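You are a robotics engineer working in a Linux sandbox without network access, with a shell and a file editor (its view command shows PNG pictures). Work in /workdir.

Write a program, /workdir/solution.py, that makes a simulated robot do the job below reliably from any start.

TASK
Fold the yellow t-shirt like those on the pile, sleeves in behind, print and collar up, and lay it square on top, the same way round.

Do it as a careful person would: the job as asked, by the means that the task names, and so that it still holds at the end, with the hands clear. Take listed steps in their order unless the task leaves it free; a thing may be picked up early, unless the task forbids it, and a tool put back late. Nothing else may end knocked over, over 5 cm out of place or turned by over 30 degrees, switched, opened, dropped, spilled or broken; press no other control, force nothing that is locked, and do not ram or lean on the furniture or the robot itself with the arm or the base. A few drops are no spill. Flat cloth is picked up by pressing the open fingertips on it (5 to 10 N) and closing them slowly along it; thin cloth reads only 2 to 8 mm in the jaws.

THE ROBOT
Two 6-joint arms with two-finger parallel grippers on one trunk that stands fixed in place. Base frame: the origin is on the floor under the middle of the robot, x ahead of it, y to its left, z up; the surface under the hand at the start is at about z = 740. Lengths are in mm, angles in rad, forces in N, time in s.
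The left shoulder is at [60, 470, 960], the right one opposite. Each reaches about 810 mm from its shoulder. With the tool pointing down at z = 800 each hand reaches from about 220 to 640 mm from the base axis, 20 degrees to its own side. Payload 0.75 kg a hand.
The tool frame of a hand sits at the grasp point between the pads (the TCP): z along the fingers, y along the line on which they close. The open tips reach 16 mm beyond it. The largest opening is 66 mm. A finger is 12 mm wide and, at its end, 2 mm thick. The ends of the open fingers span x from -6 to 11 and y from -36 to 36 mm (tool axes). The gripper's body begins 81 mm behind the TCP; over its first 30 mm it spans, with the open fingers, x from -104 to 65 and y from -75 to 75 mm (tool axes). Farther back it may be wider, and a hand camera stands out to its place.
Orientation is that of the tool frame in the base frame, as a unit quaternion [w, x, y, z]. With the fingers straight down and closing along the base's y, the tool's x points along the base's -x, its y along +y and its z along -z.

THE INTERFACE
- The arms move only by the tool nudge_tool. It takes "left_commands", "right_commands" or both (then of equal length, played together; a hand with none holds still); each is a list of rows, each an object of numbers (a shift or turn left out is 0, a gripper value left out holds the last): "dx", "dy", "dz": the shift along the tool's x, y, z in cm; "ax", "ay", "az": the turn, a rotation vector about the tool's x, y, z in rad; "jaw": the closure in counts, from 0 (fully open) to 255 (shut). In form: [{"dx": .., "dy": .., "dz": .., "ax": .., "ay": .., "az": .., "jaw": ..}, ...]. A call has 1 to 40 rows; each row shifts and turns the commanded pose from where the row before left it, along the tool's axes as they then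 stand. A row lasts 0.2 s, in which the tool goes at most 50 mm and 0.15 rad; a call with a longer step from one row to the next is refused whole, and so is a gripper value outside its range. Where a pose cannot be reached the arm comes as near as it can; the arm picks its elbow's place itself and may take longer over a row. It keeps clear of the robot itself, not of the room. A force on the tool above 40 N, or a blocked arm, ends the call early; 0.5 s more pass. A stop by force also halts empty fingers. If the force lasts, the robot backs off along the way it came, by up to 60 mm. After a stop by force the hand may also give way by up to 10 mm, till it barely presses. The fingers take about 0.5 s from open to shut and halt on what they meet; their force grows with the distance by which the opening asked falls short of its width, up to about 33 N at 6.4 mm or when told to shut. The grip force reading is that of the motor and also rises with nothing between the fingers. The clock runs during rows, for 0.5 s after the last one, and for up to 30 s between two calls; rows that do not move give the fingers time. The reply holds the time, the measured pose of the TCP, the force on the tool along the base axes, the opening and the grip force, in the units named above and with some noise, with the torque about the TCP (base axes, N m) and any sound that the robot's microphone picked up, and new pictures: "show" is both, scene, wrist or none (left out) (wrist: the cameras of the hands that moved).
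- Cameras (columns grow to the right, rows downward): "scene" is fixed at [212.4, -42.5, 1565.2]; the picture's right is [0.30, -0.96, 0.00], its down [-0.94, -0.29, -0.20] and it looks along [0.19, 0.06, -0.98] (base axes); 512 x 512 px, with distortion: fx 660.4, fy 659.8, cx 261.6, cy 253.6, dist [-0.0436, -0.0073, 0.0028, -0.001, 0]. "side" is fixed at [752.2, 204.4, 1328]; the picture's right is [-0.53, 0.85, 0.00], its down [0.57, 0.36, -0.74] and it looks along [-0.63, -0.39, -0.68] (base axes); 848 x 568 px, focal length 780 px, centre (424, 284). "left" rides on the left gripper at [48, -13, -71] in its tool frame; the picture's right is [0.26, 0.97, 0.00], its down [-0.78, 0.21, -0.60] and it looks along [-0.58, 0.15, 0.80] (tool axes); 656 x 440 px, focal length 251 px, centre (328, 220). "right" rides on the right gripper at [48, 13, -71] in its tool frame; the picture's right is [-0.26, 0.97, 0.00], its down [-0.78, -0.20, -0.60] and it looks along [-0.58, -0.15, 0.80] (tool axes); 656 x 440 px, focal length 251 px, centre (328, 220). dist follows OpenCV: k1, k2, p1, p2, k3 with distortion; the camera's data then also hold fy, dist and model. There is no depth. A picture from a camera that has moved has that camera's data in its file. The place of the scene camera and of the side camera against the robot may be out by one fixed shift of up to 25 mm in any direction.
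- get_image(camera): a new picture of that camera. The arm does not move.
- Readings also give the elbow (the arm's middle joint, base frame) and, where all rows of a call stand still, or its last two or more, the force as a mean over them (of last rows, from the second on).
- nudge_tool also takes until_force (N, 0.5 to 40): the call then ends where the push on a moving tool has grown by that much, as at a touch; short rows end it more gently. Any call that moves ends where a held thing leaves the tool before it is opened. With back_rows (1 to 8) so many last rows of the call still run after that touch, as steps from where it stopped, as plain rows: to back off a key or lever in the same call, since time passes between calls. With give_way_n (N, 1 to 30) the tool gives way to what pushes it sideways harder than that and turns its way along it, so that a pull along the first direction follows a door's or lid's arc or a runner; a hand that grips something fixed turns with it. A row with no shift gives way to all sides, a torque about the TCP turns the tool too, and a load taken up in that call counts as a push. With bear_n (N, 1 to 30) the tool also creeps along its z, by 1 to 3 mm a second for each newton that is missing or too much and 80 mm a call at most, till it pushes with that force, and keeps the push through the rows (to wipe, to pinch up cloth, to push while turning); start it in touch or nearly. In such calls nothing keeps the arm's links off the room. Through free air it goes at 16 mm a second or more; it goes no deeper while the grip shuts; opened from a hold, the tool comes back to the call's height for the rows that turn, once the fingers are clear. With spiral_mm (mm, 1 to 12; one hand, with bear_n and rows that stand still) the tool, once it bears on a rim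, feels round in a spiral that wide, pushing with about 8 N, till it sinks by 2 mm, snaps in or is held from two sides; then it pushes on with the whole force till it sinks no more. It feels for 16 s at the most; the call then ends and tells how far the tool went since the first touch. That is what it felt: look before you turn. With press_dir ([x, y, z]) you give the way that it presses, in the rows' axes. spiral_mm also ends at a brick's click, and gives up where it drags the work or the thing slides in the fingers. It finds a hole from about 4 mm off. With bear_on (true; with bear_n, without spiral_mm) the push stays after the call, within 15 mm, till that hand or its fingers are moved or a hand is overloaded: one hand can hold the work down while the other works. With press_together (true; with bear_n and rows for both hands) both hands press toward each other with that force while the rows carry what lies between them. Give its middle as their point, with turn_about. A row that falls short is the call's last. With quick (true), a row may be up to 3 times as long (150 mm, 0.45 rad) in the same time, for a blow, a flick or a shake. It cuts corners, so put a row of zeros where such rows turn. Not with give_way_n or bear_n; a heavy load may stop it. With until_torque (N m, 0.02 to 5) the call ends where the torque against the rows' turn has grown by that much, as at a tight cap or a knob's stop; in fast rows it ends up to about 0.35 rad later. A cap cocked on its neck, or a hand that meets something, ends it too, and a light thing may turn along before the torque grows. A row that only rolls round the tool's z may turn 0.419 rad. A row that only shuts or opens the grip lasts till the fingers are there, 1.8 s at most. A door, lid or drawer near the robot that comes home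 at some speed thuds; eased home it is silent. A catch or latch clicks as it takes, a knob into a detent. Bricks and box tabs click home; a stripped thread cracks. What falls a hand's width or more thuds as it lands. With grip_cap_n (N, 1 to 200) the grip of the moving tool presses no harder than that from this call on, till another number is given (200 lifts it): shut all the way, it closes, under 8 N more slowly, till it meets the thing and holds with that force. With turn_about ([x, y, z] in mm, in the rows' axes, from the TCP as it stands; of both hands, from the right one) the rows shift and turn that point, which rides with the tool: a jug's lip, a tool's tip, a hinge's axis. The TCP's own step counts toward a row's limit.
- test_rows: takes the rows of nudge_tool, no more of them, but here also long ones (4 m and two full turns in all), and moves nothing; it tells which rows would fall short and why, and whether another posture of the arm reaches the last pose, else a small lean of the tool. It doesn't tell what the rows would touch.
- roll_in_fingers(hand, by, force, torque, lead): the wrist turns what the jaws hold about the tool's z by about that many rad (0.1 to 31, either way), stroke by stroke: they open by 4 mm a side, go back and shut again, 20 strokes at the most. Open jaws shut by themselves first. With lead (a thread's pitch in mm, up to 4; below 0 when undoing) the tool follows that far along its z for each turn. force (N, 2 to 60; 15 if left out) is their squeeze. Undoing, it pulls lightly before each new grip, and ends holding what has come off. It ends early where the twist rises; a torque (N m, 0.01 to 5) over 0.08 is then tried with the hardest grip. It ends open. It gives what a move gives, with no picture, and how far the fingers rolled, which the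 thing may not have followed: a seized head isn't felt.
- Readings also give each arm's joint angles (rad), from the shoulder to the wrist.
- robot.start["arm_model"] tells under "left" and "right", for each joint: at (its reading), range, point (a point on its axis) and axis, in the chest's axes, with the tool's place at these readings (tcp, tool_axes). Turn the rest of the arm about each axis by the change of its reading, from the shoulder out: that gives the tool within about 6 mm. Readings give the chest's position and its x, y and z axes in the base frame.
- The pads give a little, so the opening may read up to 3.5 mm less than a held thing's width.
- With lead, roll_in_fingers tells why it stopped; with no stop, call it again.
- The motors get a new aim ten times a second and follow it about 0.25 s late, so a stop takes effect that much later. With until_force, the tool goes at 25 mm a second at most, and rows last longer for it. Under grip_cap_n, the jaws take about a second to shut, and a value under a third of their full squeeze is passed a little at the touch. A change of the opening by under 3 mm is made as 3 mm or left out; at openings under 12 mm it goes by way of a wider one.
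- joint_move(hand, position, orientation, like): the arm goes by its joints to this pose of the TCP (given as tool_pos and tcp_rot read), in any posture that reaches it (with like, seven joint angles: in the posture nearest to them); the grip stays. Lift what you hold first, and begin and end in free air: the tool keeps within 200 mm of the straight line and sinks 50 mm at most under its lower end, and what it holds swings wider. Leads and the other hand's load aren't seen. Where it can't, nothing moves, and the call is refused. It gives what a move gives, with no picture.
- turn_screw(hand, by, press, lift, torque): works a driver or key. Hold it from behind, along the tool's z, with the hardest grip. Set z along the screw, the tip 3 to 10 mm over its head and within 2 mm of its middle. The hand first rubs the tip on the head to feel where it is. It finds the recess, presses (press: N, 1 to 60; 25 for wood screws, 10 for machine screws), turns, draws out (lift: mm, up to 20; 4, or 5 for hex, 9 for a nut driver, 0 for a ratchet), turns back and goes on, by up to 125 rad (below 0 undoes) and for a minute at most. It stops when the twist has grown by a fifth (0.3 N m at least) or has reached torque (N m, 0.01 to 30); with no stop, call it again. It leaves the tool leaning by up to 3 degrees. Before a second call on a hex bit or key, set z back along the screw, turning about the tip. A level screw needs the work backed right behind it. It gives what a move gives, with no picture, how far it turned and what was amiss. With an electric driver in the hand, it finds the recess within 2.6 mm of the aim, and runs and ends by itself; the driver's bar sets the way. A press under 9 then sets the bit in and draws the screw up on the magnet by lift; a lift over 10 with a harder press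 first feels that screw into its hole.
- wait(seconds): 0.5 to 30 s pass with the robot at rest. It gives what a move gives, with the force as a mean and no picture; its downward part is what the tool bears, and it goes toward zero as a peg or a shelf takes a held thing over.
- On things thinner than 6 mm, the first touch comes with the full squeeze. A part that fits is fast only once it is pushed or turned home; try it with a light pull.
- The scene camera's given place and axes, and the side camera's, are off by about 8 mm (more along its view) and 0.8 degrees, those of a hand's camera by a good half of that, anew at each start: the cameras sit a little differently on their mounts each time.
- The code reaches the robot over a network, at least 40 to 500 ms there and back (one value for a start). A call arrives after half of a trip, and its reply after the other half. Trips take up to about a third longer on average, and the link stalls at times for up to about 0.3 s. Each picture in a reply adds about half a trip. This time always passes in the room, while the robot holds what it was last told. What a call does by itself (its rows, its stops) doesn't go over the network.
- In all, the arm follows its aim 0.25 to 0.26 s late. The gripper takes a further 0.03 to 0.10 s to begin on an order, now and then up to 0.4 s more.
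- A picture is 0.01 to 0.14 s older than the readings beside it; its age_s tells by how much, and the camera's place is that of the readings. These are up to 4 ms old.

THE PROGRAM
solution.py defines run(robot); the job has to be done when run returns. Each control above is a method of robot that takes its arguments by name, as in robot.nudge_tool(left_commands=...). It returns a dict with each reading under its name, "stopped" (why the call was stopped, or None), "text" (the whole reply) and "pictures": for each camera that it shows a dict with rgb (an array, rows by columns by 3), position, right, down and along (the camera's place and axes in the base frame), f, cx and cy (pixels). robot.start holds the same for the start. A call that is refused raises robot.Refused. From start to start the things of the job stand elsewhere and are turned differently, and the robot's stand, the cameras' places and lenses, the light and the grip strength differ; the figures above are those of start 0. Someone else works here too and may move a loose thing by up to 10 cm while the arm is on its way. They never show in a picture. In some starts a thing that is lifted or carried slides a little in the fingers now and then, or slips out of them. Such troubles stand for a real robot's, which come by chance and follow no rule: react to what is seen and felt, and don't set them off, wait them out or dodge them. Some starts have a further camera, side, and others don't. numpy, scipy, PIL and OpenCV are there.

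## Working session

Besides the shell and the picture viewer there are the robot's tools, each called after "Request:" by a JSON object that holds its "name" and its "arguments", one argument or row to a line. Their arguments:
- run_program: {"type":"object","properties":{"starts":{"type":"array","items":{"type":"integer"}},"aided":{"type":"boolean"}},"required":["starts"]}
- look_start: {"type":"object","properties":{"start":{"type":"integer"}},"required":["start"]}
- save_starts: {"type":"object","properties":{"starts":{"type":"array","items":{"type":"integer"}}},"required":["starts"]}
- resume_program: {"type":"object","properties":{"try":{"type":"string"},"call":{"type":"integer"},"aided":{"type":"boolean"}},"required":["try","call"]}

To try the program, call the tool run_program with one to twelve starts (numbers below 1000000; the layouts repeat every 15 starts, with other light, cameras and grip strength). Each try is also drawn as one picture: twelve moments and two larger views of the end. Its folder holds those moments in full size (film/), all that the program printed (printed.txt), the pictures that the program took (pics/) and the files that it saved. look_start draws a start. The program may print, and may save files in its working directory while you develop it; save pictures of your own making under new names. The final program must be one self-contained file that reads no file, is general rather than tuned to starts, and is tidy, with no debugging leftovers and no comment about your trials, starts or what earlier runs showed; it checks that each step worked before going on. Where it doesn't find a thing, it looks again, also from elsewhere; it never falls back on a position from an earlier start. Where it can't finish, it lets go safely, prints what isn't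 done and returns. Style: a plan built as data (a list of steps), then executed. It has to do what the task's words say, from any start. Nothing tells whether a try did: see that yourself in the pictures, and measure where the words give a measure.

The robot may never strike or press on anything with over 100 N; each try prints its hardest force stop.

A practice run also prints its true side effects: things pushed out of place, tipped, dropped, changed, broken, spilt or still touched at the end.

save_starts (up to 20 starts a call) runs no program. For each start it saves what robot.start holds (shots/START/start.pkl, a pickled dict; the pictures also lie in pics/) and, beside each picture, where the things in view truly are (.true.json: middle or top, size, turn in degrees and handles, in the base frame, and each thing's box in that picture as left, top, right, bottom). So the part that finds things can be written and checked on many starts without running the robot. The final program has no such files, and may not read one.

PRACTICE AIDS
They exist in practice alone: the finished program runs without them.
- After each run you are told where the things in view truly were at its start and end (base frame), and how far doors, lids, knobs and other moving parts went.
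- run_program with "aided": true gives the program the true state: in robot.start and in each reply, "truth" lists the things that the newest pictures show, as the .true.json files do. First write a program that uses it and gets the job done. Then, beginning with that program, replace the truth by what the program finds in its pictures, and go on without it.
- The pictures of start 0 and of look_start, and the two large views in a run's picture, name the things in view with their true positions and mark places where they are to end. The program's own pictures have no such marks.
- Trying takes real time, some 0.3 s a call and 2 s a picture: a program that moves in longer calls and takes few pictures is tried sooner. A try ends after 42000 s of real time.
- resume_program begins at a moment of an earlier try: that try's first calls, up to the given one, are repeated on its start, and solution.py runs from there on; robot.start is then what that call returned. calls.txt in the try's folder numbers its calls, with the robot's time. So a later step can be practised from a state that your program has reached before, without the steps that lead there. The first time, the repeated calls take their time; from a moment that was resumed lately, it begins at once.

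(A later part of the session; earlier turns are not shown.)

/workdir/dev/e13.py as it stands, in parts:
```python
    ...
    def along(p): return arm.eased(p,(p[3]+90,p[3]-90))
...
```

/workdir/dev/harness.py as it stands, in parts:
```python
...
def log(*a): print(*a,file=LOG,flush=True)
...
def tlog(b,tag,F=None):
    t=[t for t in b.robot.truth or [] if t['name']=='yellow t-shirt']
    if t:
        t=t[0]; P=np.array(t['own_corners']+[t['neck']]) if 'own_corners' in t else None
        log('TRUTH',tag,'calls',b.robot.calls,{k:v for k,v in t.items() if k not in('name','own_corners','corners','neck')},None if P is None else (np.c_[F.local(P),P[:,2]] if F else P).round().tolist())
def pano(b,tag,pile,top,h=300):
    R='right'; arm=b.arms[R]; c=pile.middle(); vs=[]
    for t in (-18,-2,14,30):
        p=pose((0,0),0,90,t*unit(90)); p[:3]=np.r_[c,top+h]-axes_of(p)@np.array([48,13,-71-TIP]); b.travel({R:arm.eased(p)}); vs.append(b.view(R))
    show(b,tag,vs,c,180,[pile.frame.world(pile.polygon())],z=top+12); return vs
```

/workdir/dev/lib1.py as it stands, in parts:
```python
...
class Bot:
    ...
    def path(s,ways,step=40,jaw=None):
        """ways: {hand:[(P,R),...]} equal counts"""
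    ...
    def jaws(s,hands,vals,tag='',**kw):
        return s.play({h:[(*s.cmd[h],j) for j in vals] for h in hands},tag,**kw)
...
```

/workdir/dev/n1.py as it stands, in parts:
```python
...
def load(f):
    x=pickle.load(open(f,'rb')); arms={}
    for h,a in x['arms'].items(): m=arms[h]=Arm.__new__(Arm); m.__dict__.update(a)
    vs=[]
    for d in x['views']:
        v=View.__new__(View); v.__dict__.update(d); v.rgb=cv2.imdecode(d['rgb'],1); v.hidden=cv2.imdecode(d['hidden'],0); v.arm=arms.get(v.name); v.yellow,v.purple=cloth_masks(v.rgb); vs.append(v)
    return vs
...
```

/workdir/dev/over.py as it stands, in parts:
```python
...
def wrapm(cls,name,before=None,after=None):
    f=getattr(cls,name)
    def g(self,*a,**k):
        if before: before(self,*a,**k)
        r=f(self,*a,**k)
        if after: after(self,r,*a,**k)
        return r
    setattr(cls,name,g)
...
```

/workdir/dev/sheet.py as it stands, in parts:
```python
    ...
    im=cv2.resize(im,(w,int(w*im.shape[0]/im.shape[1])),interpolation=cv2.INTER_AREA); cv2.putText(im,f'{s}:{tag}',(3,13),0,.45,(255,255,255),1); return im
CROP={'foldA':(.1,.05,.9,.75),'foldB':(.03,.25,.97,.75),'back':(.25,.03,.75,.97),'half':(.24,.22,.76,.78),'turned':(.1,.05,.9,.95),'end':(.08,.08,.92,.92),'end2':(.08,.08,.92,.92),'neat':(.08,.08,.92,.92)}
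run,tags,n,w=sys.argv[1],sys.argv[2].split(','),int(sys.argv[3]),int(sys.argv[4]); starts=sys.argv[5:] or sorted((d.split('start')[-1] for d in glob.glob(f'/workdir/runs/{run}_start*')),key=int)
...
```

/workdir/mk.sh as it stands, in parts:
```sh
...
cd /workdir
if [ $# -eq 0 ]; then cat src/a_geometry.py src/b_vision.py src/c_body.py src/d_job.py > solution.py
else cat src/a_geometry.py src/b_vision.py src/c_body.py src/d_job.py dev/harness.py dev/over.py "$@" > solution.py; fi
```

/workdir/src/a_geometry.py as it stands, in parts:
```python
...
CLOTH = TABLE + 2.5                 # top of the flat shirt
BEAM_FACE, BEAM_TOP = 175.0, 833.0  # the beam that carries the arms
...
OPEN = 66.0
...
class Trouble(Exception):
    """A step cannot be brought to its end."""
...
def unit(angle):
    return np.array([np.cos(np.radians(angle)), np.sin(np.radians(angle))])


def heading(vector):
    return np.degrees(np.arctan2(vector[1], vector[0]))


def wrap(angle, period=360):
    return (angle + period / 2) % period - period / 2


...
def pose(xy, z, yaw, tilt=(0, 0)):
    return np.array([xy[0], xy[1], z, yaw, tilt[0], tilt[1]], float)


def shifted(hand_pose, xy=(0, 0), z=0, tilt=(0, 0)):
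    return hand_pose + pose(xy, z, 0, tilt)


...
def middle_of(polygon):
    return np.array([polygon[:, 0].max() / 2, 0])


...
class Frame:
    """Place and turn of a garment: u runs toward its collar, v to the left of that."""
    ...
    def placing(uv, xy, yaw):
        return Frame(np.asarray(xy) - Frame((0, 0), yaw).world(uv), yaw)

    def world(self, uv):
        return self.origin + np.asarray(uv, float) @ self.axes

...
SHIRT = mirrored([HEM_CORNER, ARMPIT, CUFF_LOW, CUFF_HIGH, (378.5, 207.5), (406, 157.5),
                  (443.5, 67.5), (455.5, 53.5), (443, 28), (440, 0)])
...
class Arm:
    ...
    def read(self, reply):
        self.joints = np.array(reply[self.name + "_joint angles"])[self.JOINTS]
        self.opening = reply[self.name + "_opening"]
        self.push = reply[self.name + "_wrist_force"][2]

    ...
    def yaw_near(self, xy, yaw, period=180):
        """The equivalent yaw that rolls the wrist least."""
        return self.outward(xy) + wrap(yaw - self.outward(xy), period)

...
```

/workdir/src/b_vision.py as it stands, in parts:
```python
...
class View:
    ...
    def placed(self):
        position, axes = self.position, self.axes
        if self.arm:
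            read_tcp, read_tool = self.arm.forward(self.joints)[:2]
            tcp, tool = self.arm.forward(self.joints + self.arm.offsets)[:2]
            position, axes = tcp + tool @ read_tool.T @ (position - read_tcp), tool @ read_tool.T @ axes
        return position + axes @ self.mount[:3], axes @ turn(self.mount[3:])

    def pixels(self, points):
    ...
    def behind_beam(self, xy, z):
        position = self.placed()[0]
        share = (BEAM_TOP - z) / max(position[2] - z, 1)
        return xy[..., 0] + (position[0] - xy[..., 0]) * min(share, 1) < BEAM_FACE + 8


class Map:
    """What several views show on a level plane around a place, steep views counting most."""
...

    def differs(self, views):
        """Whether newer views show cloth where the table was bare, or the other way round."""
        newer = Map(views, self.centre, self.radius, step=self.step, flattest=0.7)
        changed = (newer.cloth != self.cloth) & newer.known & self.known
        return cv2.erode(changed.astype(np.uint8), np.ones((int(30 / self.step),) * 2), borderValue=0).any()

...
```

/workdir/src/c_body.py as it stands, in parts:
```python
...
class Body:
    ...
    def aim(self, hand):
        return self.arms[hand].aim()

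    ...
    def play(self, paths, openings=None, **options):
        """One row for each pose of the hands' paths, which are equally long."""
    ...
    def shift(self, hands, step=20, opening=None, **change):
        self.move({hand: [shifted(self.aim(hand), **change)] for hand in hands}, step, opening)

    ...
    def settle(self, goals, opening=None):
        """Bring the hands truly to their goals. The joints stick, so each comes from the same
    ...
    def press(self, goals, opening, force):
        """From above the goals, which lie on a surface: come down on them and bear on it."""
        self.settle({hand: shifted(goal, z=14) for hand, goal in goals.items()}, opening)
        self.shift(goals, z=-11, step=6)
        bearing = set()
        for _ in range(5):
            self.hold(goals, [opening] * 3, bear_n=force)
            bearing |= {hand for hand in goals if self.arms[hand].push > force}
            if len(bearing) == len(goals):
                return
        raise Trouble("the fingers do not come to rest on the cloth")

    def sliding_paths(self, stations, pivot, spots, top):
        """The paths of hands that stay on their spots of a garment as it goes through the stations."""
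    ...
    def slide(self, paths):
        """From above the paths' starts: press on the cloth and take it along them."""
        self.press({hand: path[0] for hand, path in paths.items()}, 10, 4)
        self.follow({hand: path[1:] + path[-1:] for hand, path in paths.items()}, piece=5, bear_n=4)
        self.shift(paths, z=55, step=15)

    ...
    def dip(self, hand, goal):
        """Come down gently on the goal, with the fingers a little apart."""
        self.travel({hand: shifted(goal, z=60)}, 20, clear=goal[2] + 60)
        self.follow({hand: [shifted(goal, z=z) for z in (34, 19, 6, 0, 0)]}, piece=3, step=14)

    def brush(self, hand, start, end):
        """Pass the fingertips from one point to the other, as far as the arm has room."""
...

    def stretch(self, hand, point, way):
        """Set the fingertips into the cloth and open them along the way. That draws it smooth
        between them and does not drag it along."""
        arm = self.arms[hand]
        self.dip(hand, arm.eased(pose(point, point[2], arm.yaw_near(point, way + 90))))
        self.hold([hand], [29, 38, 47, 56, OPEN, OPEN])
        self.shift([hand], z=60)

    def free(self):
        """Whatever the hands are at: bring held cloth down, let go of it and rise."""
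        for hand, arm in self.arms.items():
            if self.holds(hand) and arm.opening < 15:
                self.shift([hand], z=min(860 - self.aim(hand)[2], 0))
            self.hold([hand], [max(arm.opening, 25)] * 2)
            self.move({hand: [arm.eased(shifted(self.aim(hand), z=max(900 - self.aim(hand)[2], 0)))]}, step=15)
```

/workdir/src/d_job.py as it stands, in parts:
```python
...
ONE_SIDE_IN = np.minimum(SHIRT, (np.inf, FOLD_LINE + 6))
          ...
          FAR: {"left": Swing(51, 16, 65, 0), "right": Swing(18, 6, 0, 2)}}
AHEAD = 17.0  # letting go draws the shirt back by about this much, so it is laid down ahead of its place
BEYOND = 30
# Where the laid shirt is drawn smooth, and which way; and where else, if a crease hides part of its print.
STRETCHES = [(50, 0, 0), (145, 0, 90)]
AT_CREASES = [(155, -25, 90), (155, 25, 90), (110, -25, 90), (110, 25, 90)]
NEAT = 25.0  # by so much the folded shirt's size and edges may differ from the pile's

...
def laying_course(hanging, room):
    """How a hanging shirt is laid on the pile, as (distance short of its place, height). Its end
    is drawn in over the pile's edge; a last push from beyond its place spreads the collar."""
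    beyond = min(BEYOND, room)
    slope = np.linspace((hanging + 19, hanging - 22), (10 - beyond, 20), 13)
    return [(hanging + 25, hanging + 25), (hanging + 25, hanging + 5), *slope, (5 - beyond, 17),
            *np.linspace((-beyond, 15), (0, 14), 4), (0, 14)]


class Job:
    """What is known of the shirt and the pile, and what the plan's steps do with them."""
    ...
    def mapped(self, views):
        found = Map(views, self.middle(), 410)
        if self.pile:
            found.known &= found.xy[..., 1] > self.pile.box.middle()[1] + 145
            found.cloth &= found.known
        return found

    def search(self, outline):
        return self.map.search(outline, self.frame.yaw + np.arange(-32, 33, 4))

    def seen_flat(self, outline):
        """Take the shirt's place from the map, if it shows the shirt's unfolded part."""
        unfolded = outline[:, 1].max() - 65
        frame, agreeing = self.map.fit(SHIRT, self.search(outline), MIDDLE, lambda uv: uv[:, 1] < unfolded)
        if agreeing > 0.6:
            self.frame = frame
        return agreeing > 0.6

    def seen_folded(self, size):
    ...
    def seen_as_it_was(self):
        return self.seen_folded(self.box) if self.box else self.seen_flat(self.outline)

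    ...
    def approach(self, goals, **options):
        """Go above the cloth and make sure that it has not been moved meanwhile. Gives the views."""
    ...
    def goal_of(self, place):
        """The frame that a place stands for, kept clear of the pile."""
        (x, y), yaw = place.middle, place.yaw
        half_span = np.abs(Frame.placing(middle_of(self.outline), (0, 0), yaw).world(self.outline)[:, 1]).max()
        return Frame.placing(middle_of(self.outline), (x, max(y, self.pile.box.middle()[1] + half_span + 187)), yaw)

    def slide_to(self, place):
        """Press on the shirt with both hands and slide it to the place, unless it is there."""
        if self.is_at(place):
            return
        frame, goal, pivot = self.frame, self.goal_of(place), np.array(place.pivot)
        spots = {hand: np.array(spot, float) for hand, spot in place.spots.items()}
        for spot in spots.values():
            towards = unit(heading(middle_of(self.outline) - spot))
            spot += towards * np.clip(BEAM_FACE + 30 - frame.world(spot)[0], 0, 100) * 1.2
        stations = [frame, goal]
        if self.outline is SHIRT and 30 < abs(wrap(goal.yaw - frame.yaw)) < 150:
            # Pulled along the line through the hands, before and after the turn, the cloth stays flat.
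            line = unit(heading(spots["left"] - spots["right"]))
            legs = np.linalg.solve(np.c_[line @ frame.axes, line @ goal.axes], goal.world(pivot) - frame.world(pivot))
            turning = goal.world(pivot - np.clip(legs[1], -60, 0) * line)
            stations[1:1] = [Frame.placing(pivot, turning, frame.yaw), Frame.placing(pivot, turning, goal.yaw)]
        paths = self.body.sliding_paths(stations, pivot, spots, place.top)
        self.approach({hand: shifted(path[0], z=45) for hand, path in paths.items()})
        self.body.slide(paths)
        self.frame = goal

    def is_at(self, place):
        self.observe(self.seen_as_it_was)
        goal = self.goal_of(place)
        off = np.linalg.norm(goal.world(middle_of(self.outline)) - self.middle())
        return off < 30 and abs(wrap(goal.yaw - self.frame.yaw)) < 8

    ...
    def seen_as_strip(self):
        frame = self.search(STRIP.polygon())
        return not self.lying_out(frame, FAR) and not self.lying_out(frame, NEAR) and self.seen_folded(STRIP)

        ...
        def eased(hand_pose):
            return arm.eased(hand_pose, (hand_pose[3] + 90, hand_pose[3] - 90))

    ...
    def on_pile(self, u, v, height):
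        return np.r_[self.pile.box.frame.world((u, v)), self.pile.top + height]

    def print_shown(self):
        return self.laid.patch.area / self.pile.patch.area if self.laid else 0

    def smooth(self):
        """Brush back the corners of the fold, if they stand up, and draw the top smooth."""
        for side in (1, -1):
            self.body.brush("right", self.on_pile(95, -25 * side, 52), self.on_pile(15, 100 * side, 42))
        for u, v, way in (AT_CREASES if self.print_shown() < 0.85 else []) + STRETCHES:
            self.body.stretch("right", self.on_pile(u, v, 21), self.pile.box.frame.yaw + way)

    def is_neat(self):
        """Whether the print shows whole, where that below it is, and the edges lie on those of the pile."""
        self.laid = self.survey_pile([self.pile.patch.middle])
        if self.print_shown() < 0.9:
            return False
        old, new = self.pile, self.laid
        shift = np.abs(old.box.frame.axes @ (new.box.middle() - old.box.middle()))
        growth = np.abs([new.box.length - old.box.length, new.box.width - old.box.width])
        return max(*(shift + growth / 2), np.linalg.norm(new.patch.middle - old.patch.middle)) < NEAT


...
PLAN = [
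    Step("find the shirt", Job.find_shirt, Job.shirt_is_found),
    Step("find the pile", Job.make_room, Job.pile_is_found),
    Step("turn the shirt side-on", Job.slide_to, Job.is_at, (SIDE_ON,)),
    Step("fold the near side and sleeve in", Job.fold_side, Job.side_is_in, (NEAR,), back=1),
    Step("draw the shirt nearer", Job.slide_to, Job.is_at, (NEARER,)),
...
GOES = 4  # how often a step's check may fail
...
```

View /workdir/tmp/m.png

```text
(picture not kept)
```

```bash
cd /workdir; awk '/STEP foldB/,0' runs/032_start321/log.txt | grep -vE "settle|  fit" | cut -c1-230 | sed 's/ w=[0-9]*//; s/  */ /g' | sed -n '8,44p'; ls runs/032_start321/*.jpg | xargs -n1 basename | tr '\n' ' '; python3 - <<'E'
import cv2,glob,numpy as np
fs=sorted(glob.glob('/workdir/runs/032_start321/s*.jpg'))[1:6]
a=np.hstack([cv2.resize(cv2.imread(f),(300,300),interpolation=cv2.INTER_AREA) for f in fs])
fs=sorted(glob.glob('/workdir/runs/032_start322/s*_neat.jpg'))[:2]+sorted(glob.glob('/workdir/runs/032_start325/s*_neat.jpg'))[:3]
b=np.hstack([cv2.resize(cv2.imread(f),(300,300),interpolation=cv2.INTER_AREA) for f in fs])
cv2.imwrite('/workdir/tmp/m.png',np.vstack([a,b]))
E
```

```text
#151 t=239 follow>follow>move l [ 500. 251.3 815.9 -104.8 4.8 7.1] e[ 1.4 -1.3 -8.4] Fz-2.6 o2.4 | r [450.6 -57.6 763.1 91.7 6. 10.1] e[ -0. -7.4 -17.5] Fz-3.8 o1.8
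#152 t=241 follow>follow>move l [365.6 247.2 839.8 -72.2 13.6 11.8] e[ 1. 0.5 -5.3] Fz-2.1 o2.4 | r [388.7 -52.4 792.2 91.7 17.9 4.5] e[ -0.1 -6.4 -15.1] Fz-2.9 o1.8
#153 t=243 follow>follow>move l [302.9 243.6 770. -55.4 5.2 15.7] e[ 4.8 -0.5 4.7] Fz2.5 o2.4 | r [359.8 -49.4 767.9 91.3 30.6 1. ] e[ 3.6 -1.5 1.3] Fz1.6 o1.8
#154 t=244 follow>follow>move l [300.2 244.6 760.2 -55.3 5.3 15.7] e[ 6. -0.6 4.9] Fz2.8 o2.4 | r [358.1 -55.1 751. 91.4 30.7 0.8] e[ 5.7 -2.4 0.6] Fz3.0 o1.8
#155 t=250 fold_side>g>let_go l [298.8 244.9 758.9 -55.6 5.4 15.8] e[ 4.6 -0.2 3.5] Fz1.4 o19.4 | r [357.9 -56.5 748.8 91.4 30.9 0.5] e[ 5.5 -3.7 -1.5] Fz1.7 o18.8
#156 t=252 g>let_go>move l [291.8 244.2 800.1 -55.3 4.4 17. ] e[-0.2 6. -4.1] Fz-3.6 o19.4 | r [344.1 -58.9 785.1 91.3 30.4 -0.3] e[ 4.1 -5.9 -11.9] Fz-5.1 o18.8
 out -1 {}
 out 1 {'left': array([251.9, 178.7])}
CHECK foldB False (array([259.1, 150.5]), 90.0) None
TRUTH foldB calls 167 {'centre': [327.0, 154.0, 747.0], 'top_z': 764.0, 'lies_open': 0.56} [[6.0, -93.0, 757.0], [10.0, -42.0, 760.0], [342.0, -90.0, 745.0], [339.0, -28.0, 758.0], [432.0, -70.0, 742.0]]
STEP slid
#175 t=278 press>shift>move r [200.2 -19.4 748.1 68.6 -45.9 -0.1] e[-0.1 -5.4 20.9] Fz3.1 o9.6 | l [203. 323.6 748.2 -39.9 -39.7 -0.3] e[-9.2 0.9 15.4] Fz3.0 o10.2
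#176 t=279 slide>press>hold r [201.2 -17.2 744.9 68.4 -45.4 0.7] e[-10.5 -2.9 7. ] Fz3.3 o9.6 | l [203.2 323.1 745.6 -39.7 -39.6 -0.4] e[-13.7 0.2 7. ] Fz8.4 o10.0
#177 t=280 slide>press>hold r [201.7 -16.9 745.5 68.1 -45.9 1.4] e[-10.6 -2.7 7. ] Fz9.8 o8.8 | l [203.1 323. 745.6 -39.7 -39.6 -0.5] e[-13.7 0.1 7. ] Fz8.5 o10.0
 !! stopped in row 4 (left hand): the force on the tool passed its limit at 48 N (the readings are from after the stop); the commanded pose is now the measured one
#178 t=282 follow>follow>move r [221.1 -16.3 744.7 70.6 -39.8 -1.8] e[0. 0. 0.] Fz-0.2 o9.6 | l [207.9 325.3 745.1 -41.5 -38.2 3.4] e[0. 0. 0.] Fz1.2 o6.8
#179 t=283 free>shift>move l [208.3 325.2 744.8 -41.5 -38.1 3.4] e[ 0.3 -0.1 -0.3] Fz1.4 o6.8
#180 t=285 attempt>free>hold l [204.1 320. 747.8 -41.1 -39. 2.7] e[-3.8 -5.3 2.7] Fz9.8 o23.2
#181 t=288 attempt>free>move l [205.6 327.3 894.5 -41.7 -38.9 3.5] e[-2.3 2. -5.5] Fz-5.6 o24.8
#182 t=289 free>shift>move r [219.5 -17.7 744.8 70.6 -40.1 -1.9] e[-1.6 -1.4 0.2] Fz0.3 o9.6
#183 t=291 attempt>free>hold r [213.9 -15.2 749.4 71.1 -40.6 -2. ] e[-7.2 1.1 4.8] Fz4.4 o24.0
#184 t=294 attempt>free>move r [212.8 -19. 888.2 71.2 -40.8 -3.9] e[ -8.3 -2.7 -11.8] Fz-4.0 o24.6
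CHECK slid False (array([259.4, 150.7]), 89.9) None
TRUTH slid calls 195 {'centre': [327.0, 154.0, 747.0], 'top_z': 764.0, 'lies_open': 0.56} [[6.0, -93.0, 757.0], [10.0, -43.0, 760.0], [342.0, -89.0, 745.0], [339.0, -27.0, 758.0], [432.0, -69.0, 742.0]]
STEP slid
#204 t=322 press>shift>move r [201.1 -20.2 751.1 68.7 -46.1 -0.4] e[-1.8 4.9 50.6] Fz3.3 o10.2 | l [205.1 323.6 750.2 -39.7 -40.3 0.3] e[-6.4 3.1 19.8] Fz3.6 o10.0
#205 t=324 slide>press>hold r [201.4 -17.3 747.5 68.6 -45.5 0.4] e[-42.6 8. 7. ] Fz2.0 o10.2 | l [206.5 322.6 746.1 -39.7 -39.7 -0. ] e[-12.2 1.9 7. ] Fz2.3 o10.0
#206 t=325 slide>press>hold r [200.3 -18.1 745. 68.1 -46.1 1.2] e[-41.2 7.2 7. ] Fz9.0 o9.4 | l [206.7 323. 745.5 -39.7 -39.7 -0.1] e[-11.4 2.3 7. ] Fz10.9 o9.8
 !! stopped in row 4 (left hand): the force on the tool passed its limit at 45 N (the readings are from after the stop); the commanded pose is now the measured one
#207 t=327 follow>follow>move r [209.5 -17. 745.3 71.2 -40.1 -1. ] e[0. 0. 0.] Fz0.1 o10.0 | l [210.5 324.2 745.4 -40.4 -37.2 2.6] e[0. 0. 0.] Fz4.9 o10.0
#208 t=328 free>shift>move l [211. 324.7 745.4 -40.2 -37.2 2.5] e[ 0.4 0.5 -0. ] Fz2.6 o6.4
#209 t=330 attempt>free>hold l [207.8 319.9 747.9 -40. -37.8 2. ] e[-2.7 -4.4 2.5] Fz9.5 o23.8
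#210 t=333 attempt>free>move l [209. 328. 893.5 -40.6 -37.8 3. ] e[-1.6 3.8 -6.5] Fz-3.8 o25.4
#211 t=334 free>shift>move r [209.5 -18.1 744.7 70.9 -40.3 -1. ] e[-0. -1.1 -0.5] Fz-0.1 o10.0
#212 t=336 attempt>free>hold r [203.8 -15.4 749.7 71.6 -40.9 -1. ] e[-5.7 1.6 4.4] Fz3.5 o24.4
#213 t=339 attempt>free>move r [203.6 -22. 887.7 71.4 -40.8 -2.7] e[ -5.9 -5. -12.3] Fz-3.2 o25.2
CHECK slid False (array([259.4, 150.2]), 89.8) None
s01_turned.jpg s02_foldA.jpg s03_slid.jpg s04_foldB.jpg s05_slid.jpg s06_slid.jpg s07_slid.jpg s08_slid.jpg 
```

View /workdir/tmp/m.png

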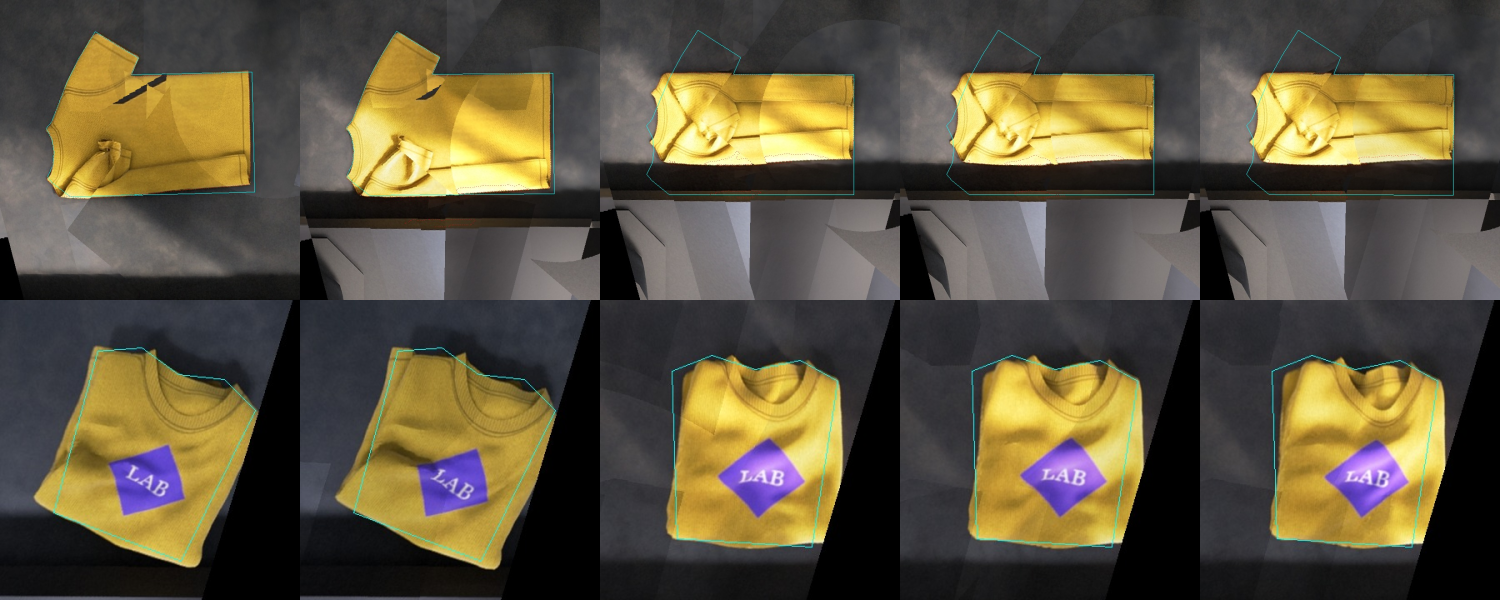

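```bash
cd /workdir; cat > tmp/t.py <<'E'
exec(open('/workdir/dev/n1.py').read().split("if __name__")[0])
vs=load('/workdir/runs/032_start321/foldB_bad.pkl'); m=Map(vs,(326,150),410)
n,lab,st,c=cv2.connectedComponentsWithStats(m.cloth.astype(np.uint8))
for k in range(1,n):
    if st[k,4]>20: print('blob',st[k,4]*4,m.corner+2*st[k,:2],2*st[k,2:4])
ims=[]
for v in vs:
    mm=Map([v],(326,150),410); k=mm.cloth&(mm.xy[...,0]<200)&(mm.xy[...,1]>-100)
    if k.sum()>20:
        print(v.name,k.sum(),v.placed()[0]); im=v.rgb[:,:,::-1].copy(); p=v.pixels(np.c_[mm.xy[k],np.full(k.sum(),CLOTH)]); print(v.rgb[p[:,1].astype(int),p[:,0].astype(int)].mean(0)); cv2.circle(im,tuple(p.mean(0).astype(int).tolist()),30,(0,0,255),1); ims.append(cv2.resize(im,(492,330)))
cv2.imwrite('/workdir/tmp/m.png',np.hstack(ims[:3]))
E
python3 tmp/t.py; python3 dev/n1.py 032 end | cut -c1-70
```

```text
blob 80152 [224 -78] [206 450]
blob 1560 [154 126] [ 16 138]
left 33 [ 262.8  450.5 1121.8]
[68.6 54.9 35.4]
right 137 [ 253.8 -152.4 1113.9]
[73.7 60.  40.9]
left 54 [ 263.8  474.1 1105.2]
[57.8 44.3 24.5]
left 783 [ 263.7  490.6 1081.3]
[68.3 52.8 31.2]
right 255 [ 254.3 -193.6 1080.9]
[68.6 54.4 34.5]
315 end dz 30.0 area 0.95 print [ 0.9 -1.8] box [-8.3 -3.4] -1 [ -7.6 
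316 end dz 33.0 area 0.92 print [6.7 1.4] box [-2.3 11.7] 4 [-12.8   8
317 end dz 30.0 area 0.98 print [11.6 -6.3] box [ 0.4 -9.6] -5 [ -6.1 
318 end dz 33.0 area 0.89 print [  3.5 -18.6] box [-8.2 -3.6] -0 [-14.
319 end dz 33.0 area 0.92 print [12.4 -5.4] box [ 4.4 -3.2] -4 [ -3.5 
322 end dz 33.0 area 0.40 print [ 10.3 -16.7] box [-0.   1.7] 6 [-12.9
323 end dz 36.0 area 0.95 print [-2.2  6. ] box [-11.3   6.9] 2 [ -2.3
325 end dz 30.0 area 0.92 print [  9.1 -11.7] box [-1.  -5.8] -9 [-5. 
326 end dz 30.0 area 0.91 print [ 7.1 -5.7] box [-0.9 -3.2] -1 [ -1.5 
327 end dz 45.0 area 0.85 print [23.2  1.3] box [ 4.7 -3. ] -8 [-12.8 
328 end dz 27.0 area 0.96 print [8.9 3.2] box [2.6 0.8] 3 [-5.1 17.3 -
```

View /workdir/tmp/m.png

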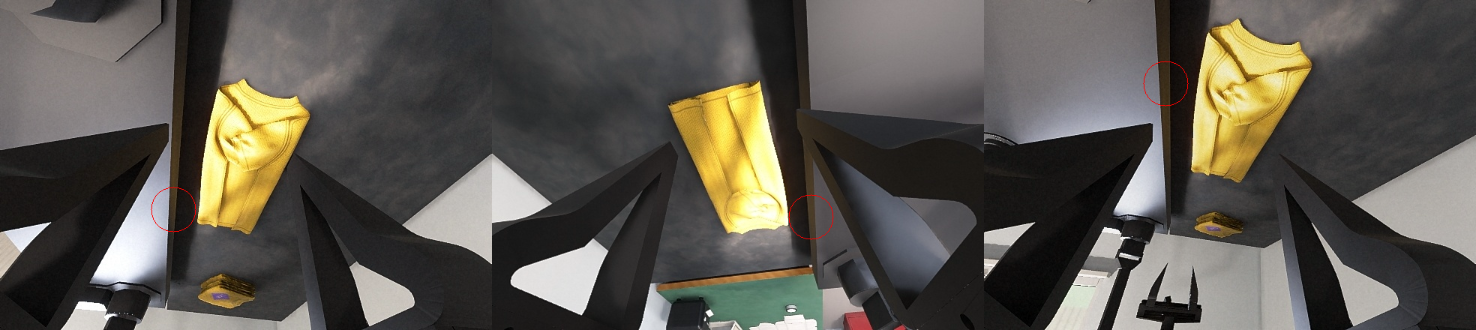

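```bash
cd /workdir; python3 - <<'E'
import glob,re,collections,numpy as np
R=collections.defaultdict(list)
for f in glob.glob('runs/0[23][127]_start*/log.txt')+glob.glob('runs/018*/log.txt'):
    tag=None
    for l in open(f):
        if l.startswith('STEP'): tag=l.split()[1]
        if 'press>hold' in l:
            for h,p,e,fz in re.findall(r'([lr]) \[([^\]]*)\] e\[([^\]]*)\] Fz(\S+)',l):
                p=np.array(p.split(),float); e=np.array(e.split(),float); R[tag,h].append((np.hypot(*p[4:]),p[0],np.hypot(*e[:2]),f.split('/')[1]))
for k,v in sorted(R.items()):
    v=[x for x in v if '321' not in x[3]]; m=max(v); print(k,'max tilt %.0f at x=%.0f %s'%(m[0],m[1],m[3]),'min x %.0f'%min(x[1] for x in v),'max lag %.0f'%max(x[2] for x in v))
E
grep -h -A7 "slide>press>hold" runs/031_start305/log.txt | head -5 | cut -c1-200 | sed 's/  */ /g'
```

```text
#67 t=82 w=14 slide>press>hold r [ 204.8 -131.5 743.7 7.3 -16.3 0.2] e[2.7 4.4 7. ] Fz7.6 o10.6 | l [535.4 118.8 743.5 -60.3 6.4 -4. ] e[-0.8 -4.3 7. ] Fz8.1 o10.1
#68 t=83 w=27 follow>follow>move r [ 212.4 -124.1 743.1 7.5 -15.2 0.4] e[-1. 1.3 7. ] Fz12.1 o10.6 | l [543.2 122.3 744. -60.9 6.9 -5. ] e[ -4. -12.5 7. ] Fz4.7 o10.1
#69 t=84 w=56 follow>follow>move r [277.2 -65.6 743.1 7.5 -6.9 0.4] e[1.1 0.2 7. ] Fz6.6 o10.3 | l [611.2 185.1 745.8 -60.7 13.8 -7.6] e[ -1. -17.2 7. ] Fz6.1 o10.1
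#70 t=86 w=85 follow>follow>move r [331.6 -5.2 742.1 7.9 1.1 1.4] e[-2.9 1.7 7. ] Fz5.2 o10.3 | l [670.4 249.2 747.9 -60.6 24.2 -9.1] e[ 1.2 -15.6 7. ] Fz7.1 o10.1
#71 t=88 w=118 follow>follow>move r [378.7 10.6 742. 17. 1.7 3.3] e[-6.2 11.2 7. ] Fz6.1 o10.1 | l [677.6 302.6 746.6 -52.4 25. -8.4] e[ 4.6 -15.2 7. ] Fz5.6 o9.7Traceback (most recent call last):
  File "<stdin>", line 10, in <module>
TypeError: '<' not supported between instances of 'NoneType' and 'str'
```

```bash
cd /workdir; python3 - <<'E'
import glob,re,collections,numpy as np
R=collections.defaultdict(list)
for f in glob.glob('runs/03[12]_start*/log.txt')+glob.glob('runs/027*/log.txt')+glob.glob('runs/018*/log.txt'):
    tag='-'
    for l in open(f):
        if l.startswith('STEP'): tag=l.split()[1]
        if 'press>hold' in l:
            for h,p,e,fz in re.findall(r'([lr]) \[([^\]]*)\] e\[([^\]]*)\] Fz(\S+)',l):
                p=np.array(p.split(),float); e=np.array(e.split(),float); R[tag,h].append((np.hypot(*p[4:]),p[0],np.hypot(*e[:2]),f.split('/')[1]))
for k,v in sorted(R.items()):
    v=[x for x in v if '321' not in x[3]]; m=max(v); print(k,'max tilt %.0f at x=%.0f %s'%(m[0],m[1],m[3]),'min x %.0f'%min(x[1] for x in v),'max lag %.0f'%max(x[2] for x in v))
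E
```

```text
('back', 'l') max tilt 5 at x=261 032_start327 min x 257 max lag 12
('back', 'r') max tilt 1 at x=386 032_start322 min x 377 max lag 8
('end', 'r') max tilt 11 at x=397 027_start217 min x 387 max lag 11
('foldA', 'l') max tilt 19 at x=262 031_start302 min x 256 max lag 12
('foldA', 'r') max tilt 6 at x=353 031_start307 min x 345 max lag 8
('foldB', 'l') max tilt 6 at x=564 032_start327 min x 562 max lag 12
('foldB', 'r') max tilt 27 at x=501 018_start108 min x 480 max lag 7
('half', 'l') max tilt 26 at x=301 031_start312 min x 284 max lag 7
('half', 'r') max tilt 26 at x=290 032_start315 min x 282 max lag 10
('slid', 'l') max tilt 1 at x=438 018_start119 min x 427 max lag 11
('slid', 'r') max tilt 1 at x=444 032_start319 min x 432 max lag 8
('turned', 'l') max tilt 17 at x=575 032_start317 min x 535 max lag 9
('turned', 'r') max tilt 16 at x=205 031_start305 min x 205 max lag 8
```

```bash
cd /workdir; python3 - <<'E'
p='src/b_vision.py'; s=open(p).read()
s=s.replace('''        position = self.placed()[0]
        share = (BEAM_TOP - z) / max(position[2] - z, 1)
        return xy[..., 0] + (position[0] - xy[..., 0]) * min(share, 1) < BEAM_FACE + 8
''','''        """Whether the sight of these points passes through the beam or ends on its face."""
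        position, x = self.placed()[0], xy[..., 0]
        share = min((BEAM_TOP - z) / max(position[2] - z, 1), 1)
        return np.minimum(x, x + (position[0] - x) * share) < BEAM_FACE + 8
''')
s=s.replace('''    def differs(self, views):''','''    def filled(self, corners):
        """The share of a polygon that is cloth, as far as it is seen."""
        inside = np.zeros(self.known.shape, np.uint8)
        cv2.fillPoly(inside, [np.round((corners - self.corner) / self.step).astype(np.int32)], 1)
        return (inside & self.cloth).sum() / max((inside & self.known).sum(), 1)

    def differs(self, views):''')
open(p,'w').write(s)

p='src/c_body.py'; s=open(p).read()
a=s.index('    def stretch('); b=s.index('    def free(')
s=s[:a]+'''    def stretch(self, hand, point, way):
        """Hold the cloth down at the point with one fingertip, and slide the other away from it
        by opening the jaws. That draws it smooth and does not drag it along."""
        arm, openings = self.arms[hand], [29, 38, 47, 56, OPEN, OPEN]
        self.dip(hand, arm.eased(pose(point[:2] + 10 * unit(way), point[2], arm.yaw_near(point, way + 90), 4 * unit(way))))
        self.play({hand: [shifted(self.aim(hand), (gap - 20) / 2 * unit(way), (gap - 20) / 30) for gap in openings]},
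                  openings)
        self.shift([hand], z=60)

'''+s[b:]
s=s.replace('''        self.settle({hand: shifted(goal, z=14) for hand, goal in goals.items()}, opening)
''','''        if any(np.linalg.norm(goal[4:]) > 38 for goal in goals.values()):
            raise Trouble("a hand has no room to press on the cloth where it lies")
        self.settle({hand: shifted(goal, z=14) for hand, goal in goals.items()}, opening)
''')
open(p,'w').write(s)

p='src/d_job.py'; s=open(p).read()
s=s.replace('''        if agreeing > 0.6:
            self.frame = frame
        return agreeing > 0.6
''','''        if agreeing < 0.6 or self.map.filled(frame.world(outline)) < 0.8:
            return False
        self.frame = frame
        return True
''')
a=s.index('    def slide_to('); b=s.index('    def is_at(')
s=s[:a]+'''    def stations(self, goal, pivot, spots):
        """The frames that the shirt is slid through. Pulled along the line through the hands
        before and after a wide turn, the unfolded cloth stays flat."""
        frame = self.frame
        if self.outline is not SHIRT or not 30 < abs(wrap(goal.yaw - frame.yaw)) < 150:
            return [frame, goal]
        line = unit(heading(spots["left"] - spots["right"]))
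        legs = np.linalg.solve(np.c_[line @ frame.axes, line @ goal.axes], goal.world(pivot) - frame.world(pivot))
        turning = goal.world(pivot - np.clip(legs[1], -60, 0) * line)
        return [frame, Frame.placing(pivot, turning, frame.yaw), Frame.placing(pivot, turning, goal.yaw), goal]

    def slide_to(self, place):
        """Press on the shirt with both hands and slide it to the place, unless it is there.
        A hand that would be too near the beam presses farther from it."""
        if self.is_at(place):
            return
        goal, pivot = self.goal_of(place), np.array(place.pivot)
        spots = {hand: np.array(spot, float) for hand, spot in place.spots.items()}
        for _ in range(20):
            paths = self.body.sliding_paths(self.stations(goal, pivot, spots), pivot, spots, place.top)
            cramped = [hand for hand, path in paths.items() if path[0][0] < BEAM_FACE + 27 or path[0][4] < -25]
            if not cramped:
                break
            for hand in cramped:
                spots[hand] += self.frame.axes @ (6, 0)
        self.approach({hand: shifted(path[0], z=45) for hand, path in paths.items()})
        self.body.slide(paths)
        self.frame = goal

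'''+s[b:]
s=s.replace('AHEAD = 17.0','AHEAD = 19.0').replace('BEYOND = 30\n','').replace('min(BEYOND, room)','min(32, room)')
s=s.replace('''# Where the laid shirt is drawn smooth, and which way; and where else, if a crease hides part of its print.
STRETCHES = [(50, 0, 0), (145, 0, 90)]
AT_CREASES = [(155, -25, 90), (155, 25, 90), (110, -25, 90), (110, 25, 90)]
''','''# Where the laid shirt is held down, and which way it is drawn smooth from there.
TO_FOLD = [(70, 0, 180), (62, 42, 150), (62, -42, -150)]
TO_SIDES = [(145, -18, 90), (145, 18, -90)]
''')
a=s.index('    def smooth('); b=s.index('    def is_neat(')
s=s[:a]+'''    def brush(self):
        """Brush back the corners of the fold, in case they stand up or have fallen inward."""
        for side in (1, -1):
            self.body.brush("right", self.on_pile(95, -25 * side, 52), self.on_pile(15, 100 * side, 42))

    def stretch(self, places):
        for u, v, way in places:
            self.body.stretch("right", self.on_pile(u, v, 20), self.pile.box.frame.yaw + way)

    def smooth(self):
        self.brush()
        self.stretch(TO_FOLD)
        self.stretch(TO_SIDES)

'''+s[b:]
open(p,'w').write(s)
E
cat > dev/v33.py <<'E'
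VARIANTS={}
def setup(v):
    global GOES
def _st(j,r,*a):
    box,top,_=j.pile; pano(j.body,'mid',box,top); tlog(j.body,'mid',box.frame)
wrapm(Job,'brush',None,lambda j,r:(pano(j.body,'brushed',j.pile.box,j.pile.top),tlog(j.body,'brushed',j.pile.box.frame)))
wrapm(Job,'stretch',None,lambda j,r,places:places is TO_FOLD and _st(j,r))
PLAN[-1]=PLAN[-1]._replace(check=lambda j:(log('NEAT?',Job.is_neat(j),j.print_shown()),True)[1])
E
sed -i "s/'neat':(.08,.08,.92,.92)/'neat':(.08,.08,.92,.92),'mid':(.08,.08,.92,.92),'brushed':(.08,.08,.92,.92)/" dev/sheet.py
cat > tmp/t.py <<'E'
exec(open('/workdir/dev/n1.py').read().split("if __name__")[0])
vs=load('/workdir/runs/032_start321/foldB_bad.pkl'); j=Job.__new__(Job); j.pile=None; j.box=None; j.outline=ONE_SIDE_IN; j.frame=Frame.placing(middle_of(SHIRT),(326,150),90); j.map=j.mapped(vs)
print('flat?',j.seen_as_it_was(),j.map.filled(j.search(ONE_SIDE_IN).world(ONE_SIDE_IN)),'strip?',j.seen_as_strip(),j.box and j.box[1:])
E
python3 tmp/t.py; cat >> dev/over.py <<'E'
wrapm(Map,'filled',None,lambda m,r,*a:log('  filled',round(r,2)))
E
./mk.sh dev/v33.py; NW=20 timeout 280 python3 dev/fake.py 5 | head -3 & NW=20 timeout 280 python3 dev/fake.py 9 | head -3; wait
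```

```text
flat? False 0.6390066626287099 strip? True (np.float64(444.4100732192765), np.float64(197.42022965893068), np.float64(28.440706716741893))
9 time 444 warnings 4
    ('left', 'short', 7, ((570.0), (250.0), (820.0), (-120.0), (-0.0), (0.0)))
    ('right', 'short', 13, ((560.0), (-70.0), (770.0), (90.0), (-0.0), (20.0)))
5 time 447 warnings 4
    ('left', 'short', 7, ((570.0), (250.0), (820.0), (-120.0), (-0.0), (0.0)))
    ('right', 'short', 13, ((560.0), (-70.0), (770.0), (90.0), (-0.0), (20.0)))
```

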